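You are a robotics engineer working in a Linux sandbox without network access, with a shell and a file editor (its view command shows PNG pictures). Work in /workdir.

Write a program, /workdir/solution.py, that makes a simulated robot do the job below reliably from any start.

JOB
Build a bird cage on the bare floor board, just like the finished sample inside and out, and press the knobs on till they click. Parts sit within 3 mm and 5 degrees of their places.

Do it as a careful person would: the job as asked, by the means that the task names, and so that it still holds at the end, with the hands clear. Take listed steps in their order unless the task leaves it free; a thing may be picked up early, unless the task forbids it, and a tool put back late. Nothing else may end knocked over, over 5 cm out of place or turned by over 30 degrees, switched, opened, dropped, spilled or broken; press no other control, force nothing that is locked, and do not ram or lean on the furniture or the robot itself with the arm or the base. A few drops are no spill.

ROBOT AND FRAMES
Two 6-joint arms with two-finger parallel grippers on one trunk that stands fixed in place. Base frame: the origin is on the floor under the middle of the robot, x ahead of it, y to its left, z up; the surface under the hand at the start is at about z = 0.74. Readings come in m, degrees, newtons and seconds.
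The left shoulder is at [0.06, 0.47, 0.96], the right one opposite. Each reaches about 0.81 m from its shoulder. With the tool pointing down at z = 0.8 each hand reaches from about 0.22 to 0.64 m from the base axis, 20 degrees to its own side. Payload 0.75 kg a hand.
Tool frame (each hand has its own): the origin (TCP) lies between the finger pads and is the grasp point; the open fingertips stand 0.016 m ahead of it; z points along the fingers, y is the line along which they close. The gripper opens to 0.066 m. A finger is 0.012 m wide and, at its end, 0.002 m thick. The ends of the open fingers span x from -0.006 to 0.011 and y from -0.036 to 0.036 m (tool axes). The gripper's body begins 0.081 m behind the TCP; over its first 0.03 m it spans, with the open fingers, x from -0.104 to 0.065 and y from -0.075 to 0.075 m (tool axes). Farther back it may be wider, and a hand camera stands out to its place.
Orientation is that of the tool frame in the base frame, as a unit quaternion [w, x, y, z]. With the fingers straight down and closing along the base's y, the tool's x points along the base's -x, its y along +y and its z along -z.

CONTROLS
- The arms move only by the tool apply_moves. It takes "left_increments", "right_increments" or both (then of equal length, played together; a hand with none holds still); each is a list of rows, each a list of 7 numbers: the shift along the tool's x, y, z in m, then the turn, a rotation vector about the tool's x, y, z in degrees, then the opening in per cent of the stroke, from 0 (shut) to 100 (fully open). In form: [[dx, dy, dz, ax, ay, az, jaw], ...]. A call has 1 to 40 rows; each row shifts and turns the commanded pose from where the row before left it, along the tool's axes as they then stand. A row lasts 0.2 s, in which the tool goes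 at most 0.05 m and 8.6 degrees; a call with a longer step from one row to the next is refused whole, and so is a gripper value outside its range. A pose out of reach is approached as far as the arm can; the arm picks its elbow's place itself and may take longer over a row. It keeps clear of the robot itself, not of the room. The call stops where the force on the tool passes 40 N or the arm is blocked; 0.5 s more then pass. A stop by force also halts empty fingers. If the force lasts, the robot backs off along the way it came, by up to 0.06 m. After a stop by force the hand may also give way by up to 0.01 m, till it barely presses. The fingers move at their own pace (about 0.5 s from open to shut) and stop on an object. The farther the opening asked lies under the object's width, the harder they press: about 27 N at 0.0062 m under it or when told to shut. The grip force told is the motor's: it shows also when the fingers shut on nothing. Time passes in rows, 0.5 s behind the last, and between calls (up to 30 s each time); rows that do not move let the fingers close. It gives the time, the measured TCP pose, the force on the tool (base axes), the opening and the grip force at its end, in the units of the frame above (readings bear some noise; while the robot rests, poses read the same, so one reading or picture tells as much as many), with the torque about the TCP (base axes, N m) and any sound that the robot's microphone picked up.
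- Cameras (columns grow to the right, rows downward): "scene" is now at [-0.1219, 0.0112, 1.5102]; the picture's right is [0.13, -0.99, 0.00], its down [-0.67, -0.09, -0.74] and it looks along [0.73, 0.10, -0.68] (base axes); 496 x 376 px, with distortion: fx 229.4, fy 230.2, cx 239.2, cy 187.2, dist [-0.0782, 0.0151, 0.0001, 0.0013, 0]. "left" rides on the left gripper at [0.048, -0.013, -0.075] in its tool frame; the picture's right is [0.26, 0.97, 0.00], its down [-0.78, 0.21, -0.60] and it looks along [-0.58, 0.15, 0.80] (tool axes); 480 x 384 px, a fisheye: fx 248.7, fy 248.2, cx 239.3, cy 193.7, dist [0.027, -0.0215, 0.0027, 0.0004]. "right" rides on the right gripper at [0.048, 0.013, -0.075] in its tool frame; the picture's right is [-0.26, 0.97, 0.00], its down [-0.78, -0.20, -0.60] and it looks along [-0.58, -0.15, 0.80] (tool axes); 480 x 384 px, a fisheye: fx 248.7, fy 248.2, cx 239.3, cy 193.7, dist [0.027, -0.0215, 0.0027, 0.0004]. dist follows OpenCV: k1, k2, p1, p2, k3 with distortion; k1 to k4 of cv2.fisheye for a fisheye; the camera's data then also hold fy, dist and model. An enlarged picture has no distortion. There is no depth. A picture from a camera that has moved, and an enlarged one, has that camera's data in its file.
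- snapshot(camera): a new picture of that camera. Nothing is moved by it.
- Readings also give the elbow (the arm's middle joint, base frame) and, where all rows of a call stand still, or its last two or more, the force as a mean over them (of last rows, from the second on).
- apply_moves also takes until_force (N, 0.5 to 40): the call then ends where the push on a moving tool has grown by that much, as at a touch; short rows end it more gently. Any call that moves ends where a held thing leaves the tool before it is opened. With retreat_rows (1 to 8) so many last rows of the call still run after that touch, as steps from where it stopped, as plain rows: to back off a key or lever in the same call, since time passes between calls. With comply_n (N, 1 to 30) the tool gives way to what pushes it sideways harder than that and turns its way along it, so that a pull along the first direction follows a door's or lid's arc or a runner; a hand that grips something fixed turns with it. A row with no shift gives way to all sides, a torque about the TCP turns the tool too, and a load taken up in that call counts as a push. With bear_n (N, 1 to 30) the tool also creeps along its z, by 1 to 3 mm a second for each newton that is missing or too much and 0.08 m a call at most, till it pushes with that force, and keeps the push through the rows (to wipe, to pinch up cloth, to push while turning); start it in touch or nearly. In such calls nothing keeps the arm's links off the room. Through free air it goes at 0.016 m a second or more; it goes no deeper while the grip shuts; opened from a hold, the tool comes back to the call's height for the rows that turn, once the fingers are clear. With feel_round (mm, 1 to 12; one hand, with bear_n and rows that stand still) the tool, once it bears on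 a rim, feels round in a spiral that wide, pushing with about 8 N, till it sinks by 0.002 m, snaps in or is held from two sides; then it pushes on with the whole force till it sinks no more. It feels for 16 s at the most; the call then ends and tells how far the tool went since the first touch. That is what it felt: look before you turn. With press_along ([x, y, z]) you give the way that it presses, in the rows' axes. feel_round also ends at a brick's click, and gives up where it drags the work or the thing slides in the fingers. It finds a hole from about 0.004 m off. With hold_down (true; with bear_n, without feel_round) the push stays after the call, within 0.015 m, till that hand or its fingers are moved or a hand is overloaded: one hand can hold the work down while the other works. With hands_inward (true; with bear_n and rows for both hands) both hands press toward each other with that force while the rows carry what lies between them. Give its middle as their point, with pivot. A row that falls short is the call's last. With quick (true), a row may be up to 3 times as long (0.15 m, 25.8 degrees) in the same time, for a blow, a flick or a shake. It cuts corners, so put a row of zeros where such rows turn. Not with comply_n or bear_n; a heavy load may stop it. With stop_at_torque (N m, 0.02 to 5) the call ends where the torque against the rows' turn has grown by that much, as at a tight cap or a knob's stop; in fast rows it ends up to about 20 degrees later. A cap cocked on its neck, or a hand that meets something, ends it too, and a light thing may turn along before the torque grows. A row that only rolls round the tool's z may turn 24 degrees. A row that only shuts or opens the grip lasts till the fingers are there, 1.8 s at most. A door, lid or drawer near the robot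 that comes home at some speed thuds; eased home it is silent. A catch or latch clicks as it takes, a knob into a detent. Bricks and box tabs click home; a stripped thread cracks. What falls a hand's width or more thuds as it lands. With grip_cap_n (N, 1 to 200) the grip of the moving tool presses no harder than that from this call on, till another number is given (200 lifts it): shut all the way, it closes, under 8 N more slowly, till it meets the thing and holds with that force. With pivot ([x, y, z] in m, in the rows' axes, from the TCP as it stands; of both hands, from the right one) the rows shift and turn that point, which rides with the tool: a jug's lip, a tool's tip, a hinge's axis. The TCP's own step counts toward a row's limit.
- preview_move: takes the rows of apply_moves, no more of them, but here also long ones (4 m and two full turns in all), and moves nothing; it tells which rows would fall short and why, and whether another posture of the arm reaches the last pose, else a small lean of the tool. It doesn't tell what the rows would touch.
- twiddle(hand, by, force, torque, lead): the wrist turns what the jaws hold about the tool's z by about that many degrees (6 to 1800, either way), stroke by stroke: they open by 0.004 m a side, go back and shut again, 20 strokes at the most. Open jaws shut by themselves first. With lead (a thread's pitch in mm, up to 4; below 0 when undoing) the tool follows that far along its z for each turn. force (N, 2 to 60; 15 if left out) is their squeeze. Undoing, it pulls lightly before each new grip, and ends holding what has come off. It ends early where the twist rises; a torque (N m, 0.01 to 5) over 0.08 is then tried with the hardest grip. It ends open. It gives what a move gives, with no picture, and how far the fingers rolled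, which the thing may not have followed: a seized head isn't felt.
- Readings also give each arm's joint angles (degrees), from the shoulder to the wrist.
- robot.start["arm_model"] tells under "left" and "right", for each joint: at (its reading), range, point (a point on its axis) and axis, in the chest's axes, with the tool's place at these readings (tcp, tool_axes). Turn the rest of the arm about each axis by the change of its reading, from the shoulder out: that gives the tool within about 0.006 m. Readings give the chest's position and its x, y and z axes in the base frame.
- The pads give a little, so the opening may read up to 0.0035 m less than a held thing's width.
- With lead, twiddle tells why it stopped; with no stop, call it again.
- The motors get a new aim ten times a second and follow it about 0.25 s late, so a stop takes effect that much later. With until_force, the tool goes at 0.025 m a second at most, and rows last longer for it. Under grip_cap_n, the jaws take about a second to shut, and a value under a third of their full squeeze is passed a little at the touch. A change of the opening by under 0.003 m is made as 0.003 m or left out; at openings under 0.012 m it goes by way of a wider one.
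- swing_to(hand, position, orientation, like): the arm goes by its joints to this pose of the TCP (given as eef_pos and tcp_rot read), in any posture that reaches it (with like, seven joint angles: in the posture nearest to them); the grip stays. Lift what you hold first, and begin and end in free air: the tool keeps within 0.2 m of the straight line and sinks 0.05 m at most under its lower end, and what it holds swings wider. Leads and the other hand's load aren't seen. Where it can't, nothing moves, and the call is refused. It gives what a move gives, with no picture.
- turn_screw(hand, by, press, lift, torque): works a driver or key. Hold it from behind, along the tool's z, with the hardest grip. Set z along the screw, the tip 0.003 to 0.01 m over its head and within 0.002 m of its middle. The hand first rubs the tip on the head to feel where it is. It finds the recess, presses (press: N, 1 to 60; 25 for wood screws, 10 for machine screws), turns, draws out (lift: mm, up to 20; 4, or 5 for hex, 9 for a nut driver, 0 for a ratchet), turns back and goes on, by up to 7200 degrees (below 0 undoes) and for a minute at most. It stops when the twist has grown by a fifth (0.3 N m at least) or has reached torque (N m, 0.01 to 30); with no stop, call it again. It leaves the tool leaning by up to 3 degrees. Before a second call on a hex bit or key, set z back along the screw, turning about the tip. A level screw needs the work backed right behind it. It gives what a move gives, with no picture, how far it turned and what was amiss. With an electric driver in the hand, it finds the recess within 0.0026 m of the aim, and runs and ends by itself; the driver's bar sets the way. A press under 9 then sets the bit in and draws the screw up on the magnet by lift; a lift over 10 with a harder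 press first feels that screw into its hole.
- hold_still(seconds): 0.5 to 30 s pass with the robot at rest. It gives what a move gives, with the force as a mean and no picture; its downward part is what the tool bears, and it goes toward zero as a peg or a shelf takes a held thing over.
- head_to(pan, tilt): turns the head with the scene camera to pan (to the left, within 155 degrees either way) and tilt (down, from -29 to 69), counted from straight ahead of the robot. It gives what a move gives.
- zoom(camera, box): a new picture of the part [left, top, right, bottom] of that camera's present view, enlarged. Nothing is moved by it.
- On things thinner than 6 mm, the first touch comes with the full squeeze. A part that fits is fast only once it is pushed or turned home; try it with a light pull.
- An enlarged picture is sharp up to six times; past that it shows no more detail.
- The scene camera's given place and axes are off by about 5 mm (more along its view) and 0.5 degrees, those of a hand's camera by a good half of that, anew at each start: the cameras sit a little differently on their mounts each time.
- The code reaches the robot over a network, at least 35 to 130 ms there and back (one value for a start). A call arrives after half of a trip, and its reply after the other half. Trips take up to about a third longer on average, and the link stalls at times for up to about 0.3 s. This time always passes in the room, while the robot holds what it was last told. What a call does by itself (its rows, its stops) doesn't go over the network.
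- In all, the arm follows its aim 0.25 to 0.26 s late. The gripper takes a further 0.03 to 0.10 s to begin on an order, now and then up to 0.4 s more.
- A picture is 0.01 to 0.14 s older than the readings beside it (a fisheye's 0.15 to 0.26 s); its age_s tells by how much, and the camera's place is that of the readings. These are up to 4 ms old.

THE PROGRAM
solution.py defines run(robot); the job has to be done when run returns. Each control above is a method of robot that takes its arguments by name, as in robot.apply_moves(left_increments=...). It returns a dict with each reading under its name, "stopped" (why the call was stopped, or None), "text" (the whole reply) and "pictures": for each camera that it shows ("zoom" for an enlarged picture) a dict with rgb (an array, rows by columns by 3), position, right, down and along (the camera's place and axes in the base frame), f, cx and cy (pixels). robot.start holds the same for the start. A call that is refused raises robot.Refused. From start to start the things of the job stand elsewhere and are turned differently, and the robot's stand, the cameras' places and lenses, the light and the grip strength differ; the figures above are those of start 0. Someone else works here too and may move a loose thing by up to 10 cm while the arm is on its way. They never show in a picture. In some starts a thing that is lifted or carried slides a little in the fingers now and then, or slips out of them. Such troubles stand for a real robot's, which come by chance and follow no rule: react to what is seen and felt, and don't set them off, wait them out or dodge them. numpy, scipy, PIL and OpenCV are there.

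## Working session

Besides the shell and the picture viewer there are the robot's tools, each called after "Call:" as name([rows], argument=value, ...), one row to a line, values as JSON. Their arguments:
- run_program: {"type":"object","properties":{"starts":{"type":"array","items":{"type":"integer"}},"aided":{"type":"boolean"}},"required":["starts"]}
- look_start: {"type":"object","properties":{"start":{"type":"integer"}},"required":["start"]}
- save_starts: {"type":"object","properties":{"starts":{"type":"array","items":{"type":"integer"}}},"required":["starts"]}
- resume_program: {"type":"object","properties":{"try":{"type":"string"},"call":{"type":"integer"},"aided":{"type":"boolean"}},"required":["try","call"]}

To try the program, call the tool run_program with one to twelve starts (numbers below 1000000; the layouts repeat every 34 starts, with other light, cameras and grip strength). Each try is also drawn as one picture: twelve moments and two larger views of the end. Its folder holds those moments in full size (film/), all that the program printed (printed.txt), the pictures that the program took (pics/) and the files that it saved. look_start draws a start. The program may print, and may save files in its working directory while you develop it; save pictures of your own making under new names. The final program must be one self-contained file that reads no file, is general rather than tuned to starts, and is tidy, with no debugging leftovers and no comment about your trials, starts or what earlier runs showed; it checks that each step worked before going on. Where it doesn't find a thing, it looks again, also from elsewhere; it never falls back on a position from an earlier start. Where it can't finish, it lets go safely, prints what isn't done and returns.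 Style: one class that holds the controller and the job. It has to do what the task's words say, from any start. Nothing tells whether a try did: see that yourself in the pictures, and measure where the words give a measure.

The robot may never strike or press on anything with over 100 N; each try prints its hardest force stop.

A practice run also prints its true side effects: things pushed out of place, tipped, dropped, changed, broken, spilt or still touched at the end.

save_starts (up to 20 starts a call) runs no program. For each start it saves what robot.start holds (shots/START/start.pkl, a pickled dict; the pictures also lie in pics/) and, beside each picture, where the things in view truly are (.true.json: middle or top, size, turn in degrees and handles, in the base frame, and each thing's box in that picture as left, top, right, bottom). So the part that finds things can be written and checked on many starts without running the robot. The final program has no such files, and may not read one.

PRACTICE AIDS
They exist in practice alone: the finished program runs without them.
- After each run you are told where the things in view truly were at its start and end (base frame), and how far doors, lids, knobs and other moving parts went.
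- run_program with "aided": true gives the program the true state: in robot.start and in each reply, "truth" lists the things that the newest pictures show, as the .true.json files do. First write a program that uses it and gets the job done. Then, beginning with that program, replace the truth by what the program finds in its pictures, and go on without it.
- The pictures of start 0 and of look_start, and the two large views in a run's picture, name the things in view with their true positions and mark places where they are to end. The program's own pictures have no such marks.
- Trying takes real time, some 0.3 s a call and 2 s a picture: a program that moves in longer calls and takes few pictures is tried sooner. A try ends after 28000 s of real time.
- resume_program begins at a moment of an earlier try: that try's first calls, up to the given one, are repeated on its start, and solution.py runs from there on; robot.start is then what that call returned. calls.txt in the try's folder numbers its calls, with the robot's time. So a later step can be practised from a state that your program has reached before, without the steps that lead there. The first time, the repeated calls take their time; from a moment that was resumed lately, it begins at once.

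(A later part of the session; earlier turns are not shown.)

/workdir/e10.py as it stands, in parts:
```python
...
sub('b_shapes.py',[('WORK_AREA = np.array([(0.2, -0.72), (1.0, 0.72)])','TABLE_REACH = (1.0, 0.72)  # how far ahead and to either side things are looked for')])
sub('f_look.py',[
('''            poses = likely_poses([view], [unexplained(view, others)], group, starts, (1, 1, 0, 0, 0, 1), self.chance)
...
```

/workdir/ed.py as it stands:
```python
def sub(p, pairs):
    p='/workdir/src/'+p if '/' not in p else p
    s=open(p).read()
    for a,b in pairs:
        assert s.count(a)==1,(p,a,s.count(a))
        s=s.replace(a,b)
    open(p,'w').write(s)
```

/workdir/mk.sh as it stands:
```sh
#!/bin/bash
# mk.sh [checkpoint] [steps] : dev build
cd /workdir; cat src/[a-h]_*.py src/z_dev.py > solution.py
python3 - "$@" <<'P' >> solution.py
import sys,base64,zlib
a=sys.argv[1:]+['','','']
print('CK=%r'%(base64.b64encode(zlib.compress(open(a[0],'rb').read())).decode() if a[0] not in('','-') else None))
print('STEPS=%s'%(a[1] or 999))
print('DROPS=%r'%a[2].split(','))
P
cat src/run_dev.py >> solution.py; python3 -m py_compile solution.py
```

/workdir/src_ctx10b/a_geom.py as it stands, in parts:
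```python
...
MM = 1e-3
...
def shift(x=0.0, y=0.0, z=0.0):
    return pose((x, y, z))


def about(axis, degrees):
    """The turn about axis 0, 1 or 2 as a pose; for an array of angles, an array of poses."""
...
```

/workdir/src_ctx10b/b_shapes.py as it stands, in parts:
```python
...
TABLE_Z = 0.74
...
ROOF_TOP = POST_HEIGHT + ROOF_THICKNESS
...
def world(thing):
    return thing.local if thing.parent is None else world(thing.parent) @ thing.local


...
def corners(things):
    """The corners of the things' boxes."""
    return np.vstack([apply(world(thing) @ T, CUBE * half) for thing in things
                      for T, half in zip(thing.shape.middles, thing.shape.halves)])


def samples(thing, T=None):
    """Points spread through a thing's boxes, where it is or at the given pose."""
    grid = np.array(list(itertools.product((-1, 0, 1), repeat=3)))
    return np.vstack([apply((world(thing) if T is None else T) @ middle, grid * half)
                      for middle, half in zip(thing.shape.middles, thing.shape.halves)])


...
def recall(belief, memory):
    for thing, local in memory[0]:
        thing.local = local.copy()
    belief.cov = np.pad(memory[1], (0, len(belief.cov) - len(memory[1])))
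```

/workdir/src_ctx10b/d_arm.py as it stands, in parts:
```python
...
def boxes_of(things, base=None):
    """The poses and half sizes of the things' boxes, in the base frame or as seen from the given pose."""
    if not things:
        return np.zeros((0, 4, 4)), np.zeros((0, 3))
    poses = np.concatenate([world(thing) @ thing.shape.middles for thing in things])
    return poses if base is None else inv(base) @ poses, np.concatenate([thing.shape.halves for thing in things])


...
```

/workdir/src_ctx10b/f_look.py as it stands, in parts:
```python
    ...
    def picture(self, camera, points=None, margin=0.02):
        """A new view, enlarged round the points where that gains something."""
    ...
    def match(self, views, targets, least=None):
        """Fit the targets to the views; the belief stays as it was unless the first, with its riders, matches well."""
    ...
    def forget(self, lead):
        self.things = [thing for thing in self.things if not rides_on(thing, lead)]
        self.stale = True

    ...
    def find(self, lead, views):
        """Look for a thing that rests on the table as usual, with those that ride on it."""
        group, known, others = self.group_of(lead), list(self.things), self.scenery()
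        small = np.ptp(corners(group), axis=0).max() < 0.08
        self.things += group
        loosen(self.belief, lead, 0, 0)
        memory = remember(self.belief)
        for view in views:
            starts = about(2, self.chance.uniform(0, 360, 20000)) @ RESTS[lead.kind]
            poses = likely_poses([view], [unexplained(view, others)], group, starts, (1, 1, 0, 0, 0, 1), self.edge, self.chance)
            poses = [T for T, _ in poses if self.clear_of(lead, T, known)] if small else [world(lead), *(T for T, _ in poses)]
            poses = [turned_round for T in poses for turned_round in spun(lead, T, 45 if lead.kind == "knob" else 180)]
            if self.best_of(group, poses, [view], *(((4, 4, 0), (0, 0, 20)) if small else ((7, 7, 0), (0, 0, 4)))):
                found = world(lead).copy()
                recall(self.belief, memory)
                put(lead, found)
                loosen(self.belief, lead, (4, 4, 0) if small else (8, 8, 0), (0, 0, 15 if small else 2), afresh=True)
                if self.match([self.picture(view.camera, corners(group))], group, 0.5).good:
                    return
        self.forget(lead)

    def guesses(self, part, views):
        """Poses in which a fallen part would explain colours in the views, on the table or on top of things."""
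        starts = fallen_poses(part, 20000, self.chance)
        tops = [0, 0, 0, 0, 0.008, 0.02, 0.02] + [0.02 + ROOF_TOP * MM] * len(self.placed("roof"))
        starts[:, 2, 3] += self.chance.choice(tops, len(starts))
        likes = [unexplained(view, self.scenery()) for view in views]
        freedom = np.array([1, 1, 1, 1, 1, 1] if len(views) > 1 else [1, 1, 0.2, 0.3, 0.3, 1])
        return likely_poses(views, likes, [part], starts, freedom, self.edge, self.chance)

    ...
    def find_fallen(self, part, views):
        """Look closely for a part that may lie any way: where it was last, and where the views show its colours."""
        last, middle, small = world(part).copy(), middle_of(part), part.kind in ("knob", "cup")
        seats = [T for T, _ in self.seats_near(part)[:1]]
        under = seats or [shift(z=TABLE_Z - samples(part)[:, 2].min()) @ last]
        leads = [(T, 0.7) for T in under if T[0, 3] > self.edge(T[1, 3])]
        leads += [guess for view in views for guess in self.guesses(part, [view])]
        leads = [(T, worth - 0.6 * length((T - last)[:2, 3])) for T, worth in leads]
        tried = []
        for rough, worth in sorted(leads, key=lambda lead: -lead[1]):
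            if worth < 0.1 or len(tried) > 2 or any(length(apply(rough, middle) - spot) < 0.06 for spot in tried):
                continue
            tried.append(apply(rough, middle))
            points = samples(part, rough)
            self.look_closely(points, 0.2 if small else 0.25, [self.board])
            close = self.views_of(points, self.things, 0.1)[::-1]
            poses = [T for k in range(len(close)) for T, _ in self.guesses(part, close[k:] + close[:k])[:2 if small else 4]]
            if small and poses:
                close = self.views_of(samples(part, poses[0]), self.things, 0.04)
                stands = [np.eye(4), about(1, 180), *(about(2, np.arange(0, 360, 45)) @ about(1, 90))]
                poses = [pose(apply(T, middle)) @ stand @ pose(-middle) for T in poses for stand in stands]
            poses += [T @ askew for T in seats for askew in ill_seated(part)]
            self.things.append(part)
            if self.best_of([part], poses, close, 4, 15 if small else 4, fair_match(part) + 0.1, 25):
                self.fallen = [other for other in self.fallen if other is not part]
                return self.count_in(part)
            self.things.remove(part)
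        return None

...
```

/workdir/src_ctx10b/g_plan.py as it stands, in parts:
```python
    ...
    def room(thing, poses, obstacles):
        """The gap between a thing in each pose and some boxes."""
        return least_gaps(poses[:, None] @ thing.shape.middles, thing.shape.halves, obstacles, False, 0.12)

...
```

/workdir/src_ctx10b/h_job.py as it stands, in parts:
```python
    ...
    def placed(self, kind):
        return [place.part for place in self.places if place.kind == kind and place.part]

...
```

View /workdir/runs/043_start76/film.png

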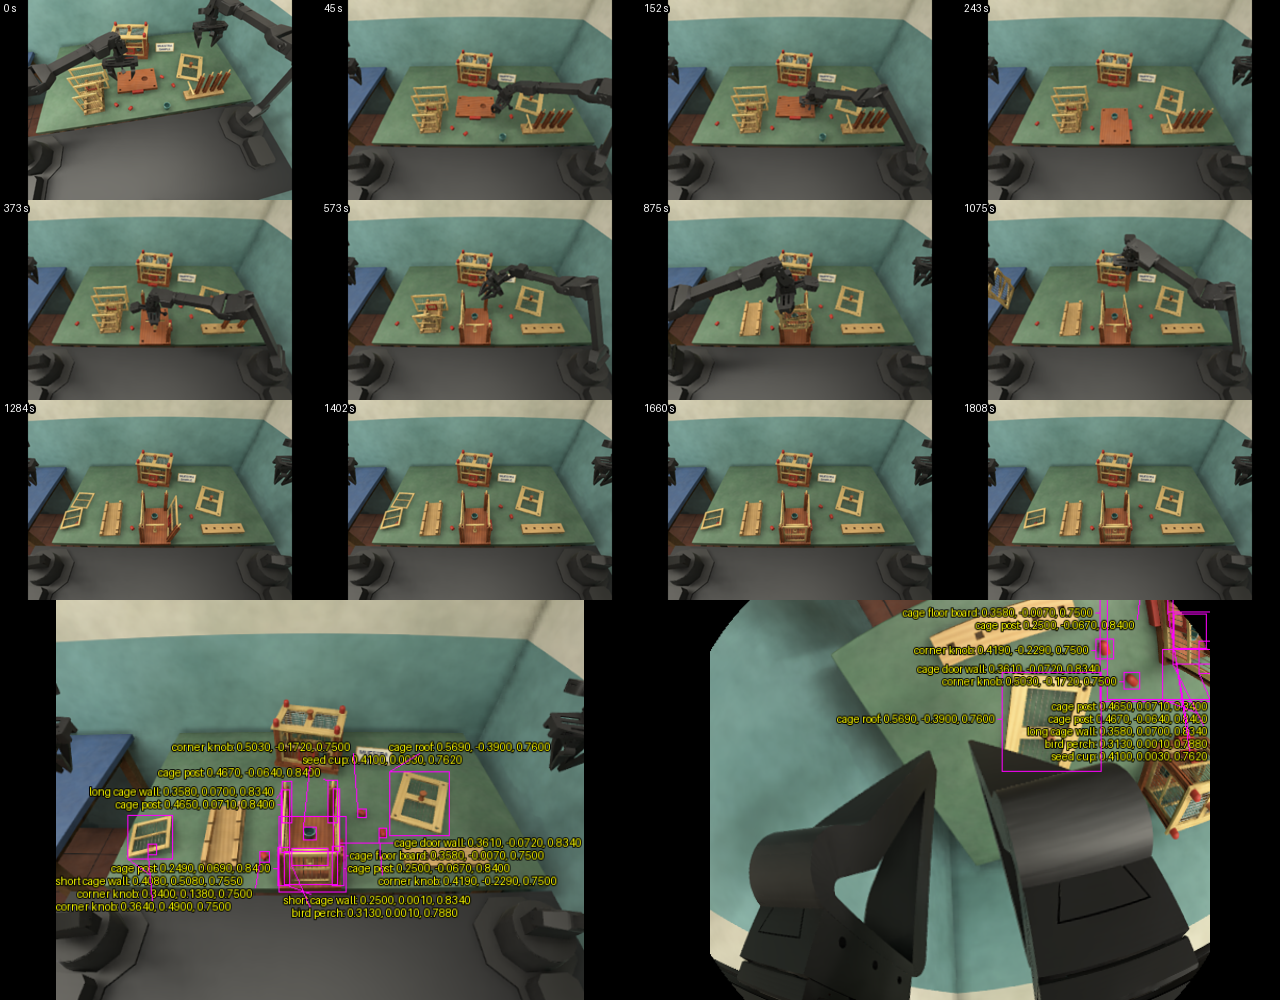

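```bash
cd /workdir; python3 - <<'P'
from ed import sub
sub('f_look.py',[
('''                if self.match([self.picture(view.camera, corners(group))], group, 0.5).good:
                    return
        self.forget(lead)
''','''                if self.match([self.picture(view.camera, corners(group))], group, 0.5).good:
                    return
                recall(self.belief, memory)
        self.forget(lead)

    def landing(self, part):
        """The pose in which a part would come down if it fell straight from where it was last."""
        falls = np.array([shift(z=z) for z in np.linspace(0, TABLE_Z - samples(part)[:, 2].min(), 40)]) @ world(part)
        meets = self.room(part, falls, boxes_of(self.things)) < 0
        return falls[meets.argmax() if meets.any() else -1]
'''),
('''        tops = [0, 0, 0, 0, 0.008, 0.02, 0.02] + [0.02 + ROOF_TOP * MM] * len(self.placed("roof"))
''','''        tops = [0, 0, 0, 0.008, 0.02, 0.02, samples(part, self.landing(part))[:, 2].min() - TABLE_Z]
        tops += [0.02 + ROOF_TOP * MM] * len(self.placed("roof"))
'''),
('''        under = seats or [shift(z=TABLE_Z - samples(part)[:, 2].min()) @ last]
        leads = [(T, 0.7) for T in under if T[0, 3] > self.edge(T[1, 3])]
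''','''        leads = [(T, 0.7) for T in seats or [self.landing(part)] if T[0, 3] > self.edge(T[1, 3])]
'''),
('''                stands = [np.eye(4), about(1, 180), *(about(2, np.arange(0, 360, 45)) @ about(1, 90))]
''','''                stands = [about(2, way) @ about(1, tilt) for tilt in range(0, 181, 45)
                          for way in range(0, 360, 45 if tilt % 180 else 360)]
'''),
])
P
grep -n -A12 "^def lies\|^def at_rest\|^def samples" src/b_shapes.py; ls runs/043_start78/*.pkl | tr '\n' ' '; ./mk.sh runs/043_start77/ck102.pkl 4
```

```text
200:def samples(thing, T=None):
201-    """Points spread through a thing's boxes, where it is or at the given pose."""
202-    grid = np.array(list(itertools.product((-1, 0, 1), repeat=3)))
203-    return np.vstack([apply((world(thing) if T is None else T) @ middle, grid * half)
204-                      for middle, half in zip(thing.shape.middles, thing.shape.halves)])
205-
206-
207-def feet_of(part):
208-    """Points of a part's lowest face, in its own frame."""
209-    points = samples(part, np.eye(4))
210-    return points[points[:, 2] < points[:, 2].min() + 0.1 * MM]
211-
212-
--
219:def lies(thing):
220-    """Whether a thing lies on its side."""
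221-    return abs(world(thing)[2, 2]) < 0.7
222-
223-
224:def at_rest(part, T):
225-    """The pose in which a part usually rests on the table that is most like this one."""
226-    return flat(*apply(T, middle_of(part))[:2], 0, heading(T[:, 2 if part.kind == "knob" else 0])) @ RESTS[part.kind]
227-
228-
229-def spun(thing, T, step):
230-    """A thing's pose, turned about the upright through its middle in steps of so many degrees."""
231-    middle = apply(T, middle_of(thing))
232-    return pose(middle) @ about(2, np.arange(0, 360, step)) @ pose(-middle) @ T
233-
234-
235-def ill_seated(part):
236-    """Ways in which a part may sit in or on its seat: too high, askew, and a wall also to one side or leaning over."""
runs/043_start78/ck004.pkl runs/043_start78/ck027.pkl runs/043_start78/ck040.pkl runs/043_start78/ck054.pkl runs/043_start78/ck070.pkl runs/043_start78/ck084.pkl runs/043_start78/ck099.pkl runs/043_start78/ck130.pkl runs/043_start78/ck171.pkl runs/043_start78/ck209.pkl runs/043_start78/ck247.pkl runs/043_start78/ck283.pkl runs/043_start78/ck320.pkl runs/043_start78/ck392.pkl runs/043_start78/ck463.pkl runs/043_start78/ck518.pkl runs/043_start78/ck541.pkl runs/043_start78/ck616.pkl runs/043_start78/ck639.pkl runs/043_start78/ck741.pkl runs/043_start78/ck750.pkl runs/043_start78/ck802.pkl runs/043_start78/ck810.pkl runs/043_start78/ck813.pkl runs/043_start78/ck816.pkl runs/043_start78/ck819.pkl runs/043_start78/ck822.pkl runs/043_start78/ck825.pkl runs/043_start78/drives.pkl runs/043_start78/end.pkl runs/043_start78/fail081.pkl runs/043_start78/fail098.pkl runs/043_start78/fail636.pkl runs/043_start78/fail739.pkl runs/043_start78/fail750.pkl runs/043_start78/fail800.pkl runs/043_start78/fail810.pkl runs/043_start78/fail813.pkl runs/043_start78/fail816.pkl runs/043_start78/fail819.pkl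 runs/043_start78/fail822.pkl runs/043_start78/fail825.pkl runs/043_start78/fail828.pkl 
```

Call:
resume_program(try="043_start77", call=102)

```text
start 77: the program ran to its end; ended at 460 s after 135 calls; force stops 0; side effects: none; picture: runs/044_start77/film.png
truly, at the start (base frame, m): cage floor board middle [0.561, 0.059, 0.75], turned 29.0 degrees; cage post middle [0.405, -0.189, 0.84], turned -88.0 degrees; cage post middle [0.407, -0.239, 0.84], turned -88.0 degrees; cage post middle [0.409, -0.289, 0.84], turned -88.0 degrees; cage post middle [0.411, -0.339, 0.84], turned -88.0 degrees; short cage wall middle [0.494, 0.386, 0.822], turned -96.0 degrees; short cage wall middle [0.563, 0.379, 0.822], turned -96.0 degrees; cage door wall middle [0.633, 0.372, 0.822], turned -96.0 degrees; long cage wall middle [0.703, 0.365, 0.822], turned -96.0 degrees; bird perch middle [0.403, -0.139, 0.788], turned -88.0 degrees; seed cup middle [0.328, -0.197, 0.756], turned -28.0 degrees; cage roof middle [0.638, -0.245, 0.76], turned -31.0 degrees; corner knob middle [0.404, 0.377, 0.75], turned -60.0 degrees; corner knob middle [0.331, 0.156, 0.75], turned -129.0 degrees; corner knob middle [0.334, 0.056, 0.75], turned -49.0 degrees; corner knob middle [0.487, 0.233, 0.75], turned 34.0 degrees
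truly, at the end (base frame, m): cage floor board middle [0.437, 0.019, 0.75], turned 15.0 degrees; cage post middle [0.522, 0.12, 0.84], turned 15.0 degrees; cage post middle [0.556, -0.011, 0.84], turned 14.0 degrees; cage post middle [0.409, -0.289, 0.84], turned -88.0 degrees; cage post middle [0.411, -0.339, 0.84], turned -88.0 degrees; short cage wall middle [0.494, 0.386, 0.822], turned -96.0 degrees; short cage wall middle [0.563, 0.379, 0.822], turned -96.0 degrees; cage door wall middle [0.633, 0.372, 0.822], turned -96.0 degrees; long cage wall middle [0.703, 0.365, 0.822], turned -96.0 degrees; bird perch middle [0.403, -0.139, 0.788], turned -88.0 degrees; seed cup middle [0.485, 0.041, 0.762], turned 135.0 degrees; cage roof middle [0.638, -0.245, 0.76], turned -31.0 degrees; corner knob middle [0.404, 0.377, 0.75], turned -60.0 degrees; corner knob middle [0.331, 0.156, 0.75], turned -129.0 degrees; corner knob middle [0.381, 0.257, 0.75], turned 1.0 degrees; corner knob middle [0.487, 0.233, 0.75], turned 34.0 degrees
ght+scene+left+right BAD post 3/postR:0.09/879 board:0.68/730 post 2/postR:0.82/273 all 0.44 strain 3.0 moved [0. 0. 0.] [0. 0. 0.] 0.5s
  [163@232] match left+right+scene+left+right BAD post 3/postR:0.06/496 all 0.06 strain 1.3 moved [0. 0. 0.] [0. 0. 0.] 0.2s
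  [164@232] match left+right+scene+left+right BAD post 3/postR:0.07/611 board:0.67/720 post 2/postR:0.82/273 all 0.48 strain 2.7 moved [0. 0. 0.] [0. 0. 0.] 0.4s
   plug off -6.7 [-0.44 -1.    6.28] [ 0.05 -0.39  0.77] tool [-0.85 -1.43  0.24]
  [165@237] match left+right ok post 3/postR:0.85/506 board:0.82/293 post 2/postR:0.72/124 all 0.79 strain 1.7 moved [-0.18 -0.03 -0.03] [ 0.17 -0.08 -0.88] 0.2s
END 3 clicked 0 fails 1 cpu 70
```

```bash
cd /workdir; ./mk.sh runs/043_start78/ck639.pkl 3
```

```text
(no output)
```

Call:
resume_program(try="043_start78", call=639)

```text
start 78: the program ran to its end; ended at 1064 s after 92 calls; force stops 0; side effects: none; picture: runs/045_start78/film.png
truly, at the start (base frame, m): cage floor board middle [0.551, 0.069, 0.75], turned -89.0 degrees; cage post middle [0.449, -0.17, 0.84], turned -87.0 degrees; cage post middle [0.452, -0.22, 0.84], turned -87.0 degrees; cage post middle [0.455, -0.27, 0.84], turned -87.0 degrees; cage post middle [0.458, -0.319, 0.84], turned -87.0 degrees; short cage wall middle [0.49, 0.405, 0.822], turned -75.0 degrees; short cage wall middle [0.557, 0.424, 0.822], turned -75.0 degrees; cage door wall middle [0.625, 0.442, 0.822], turned -75.0 degrees; long cage wall middle [0.692, 0.46, 0.822], turned -75.0 degrees; bird perch middle [0.447, -0.12, 0.788], turned -87.0 degrees; seed cup middle [0.37, -0.249, 0.756], turned 102.0 degrees; cage roof middle [0.681, -0.205, 0.76], turned 15.0 degrees; corner knob middle [0.592, 0.293, 0.75], turned -61.0 degrees; corner knob middle [0.376, -0.169, 0.75], turned -22.0 degrees; corner knob middle [0.384, -0.068, 0.75], turned -72.0 degrees; corner knob middle [0.502, 0.262, 0.75], turned 20.0 degrees
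truly, at the end (base frame, m): cage floor board middle [0.408, 0.096, 0.75], turned -90.0 degrees; cage post middle [0.485, 0.205, 0.841], turned 0.0 degrees; cage post middle [0.485, -0.011, 0.84], turned 90.0 degrees; cage post middle [0.349, -0.012, 0.841], turned 0.0 degrees; cage post middle [0.349, 0.205, 0.84], turned -90.0 degrees; short cage wall middle [0.417, -0.012, 0.834], turned -180.0 degrees; short cage wall middle [0.417, 0.205, 0.834], turned 0.0 degrees; cage door wall middle [0.349, 0.096, 0.834], turned -90.0 degrees; long cage wall middle [0.485, 0.097, 0.834], turned -90.0 degrees; bird perch middle [0.417, 0.142, 0.788], turned -90.0 degrees; seed cup middle [0.418, 0.044, 0.762], turned -145.0 degrees; cage roof middle [0.417, 0.097, 0.931], turned 90.0 degrees; corner knob middle [0.592, 0.293, 0.75], turned -61.0 degrees; corner knob middle [0.349, -0.012, 0.932], turned 164.0 degrees; corner knob middle [0.384, -0.068, 0.75], turned -72.0 degrees; corner knob middle [0.502, 0.262, 0.75], turned 20.0 degrees
/0 perch 1/postR:0.00/0 all 0.67 strain 2.6 moved [ 0.05  0.14 -0.03] [ 0.1   0.02 -0.06] 0.3s
   plug off -6.4 [-0.82 -0.28  9.53] [ 0.17  0.09 -0.1 ] tool [-0.99 -0.06  0.54]
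  [330@716] match scene+left+right ok knob 1:0.93/255 board:0.79/30 perch 1/postR:0.70/68 all 0.79 strain 5.1 moved [-0.13 -0.81  2.1 ] [ 0.24 -0.25  0.04] 0.4s
   audit board 0.79 1744
   audit post rack 0.89 259
   audit wall rack 0.86 453
== @719 press knob 1
  [331@724] match scene+left ok knob 1:0.98/132 board:0.81/202 perch 1/postR:0.77/103 all 0.79 strain 2.3 moved [ 0.01 -0.07 -0.04] [0.18 0.16 0.05] 0.4s
  TEXT 728 heard: snap
   press 22 [ 0.4  -1.46 -0.3 ] [4.0, -7.0, 19.8]
END 12 clicked 1 fails 3 cpu 32
```

```bash
cd /workdir; rm -rf src_ctx11a; cp -r src src_ctx11a; ./mk.sh - 999; tail -22 solution.py; df -h /workdir | tail -1
```

```text
CK=None
STEPS=999
DROPS=['']
def run(robot):
    if DROPS[0].isdigit():
        r = np.random.default_rng(int(np.sum(robot.start['pictures']['scene']['rgb'])))
        DROPS[:] = r.choice([k + m for k in ('post', 'post', 'perch', 'wall', 'wall', 'cup', 'knob', 'roof') for m in ('', '^')], int(DROPS[0]), replace=False).tolist(); print('DROPS', DROPS)
    if CK:
        d = Dev.__new__(Dev); d.__dict__.update(pickle.loads(zlib.decompress(base64.b64decode(CK)))); d.robot = robot
        for t in d.kit + d.places + d.scenery(): t.shape = SHAPES.get(t.kind)
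        [d.__dict__.setdefault(k, v) for k, v in dict(stale=False, fallen=[], pulls=0, setbacks=0).items()]
        for a in d.arms: a.__dict__.setdefault('drift', np.zeros(6)); a.__dict__.setdefault('friction', np.ones(6))
        upgrade(d); d.read(robot.start)
    else: d = Dev(robot)
    d.steps = STEPS
    try: d.build()
    except KeyboardInterrupt: pass
    except Exception:
        import traceback; traceback.print_exc(file=sys.stdout)
    print('END', sum(p.part is not None for p in d.places), 'clicked', d.clicks, 'fails', d.fails, 'cpu', round(time.process_time()))
    pickle.dump(LOG, open('drives.pkl', 'wb'))
    d.dump('end.pkl'); print(' \n' * 900)
/dev/vda        252G   31G   51G  38% /
```

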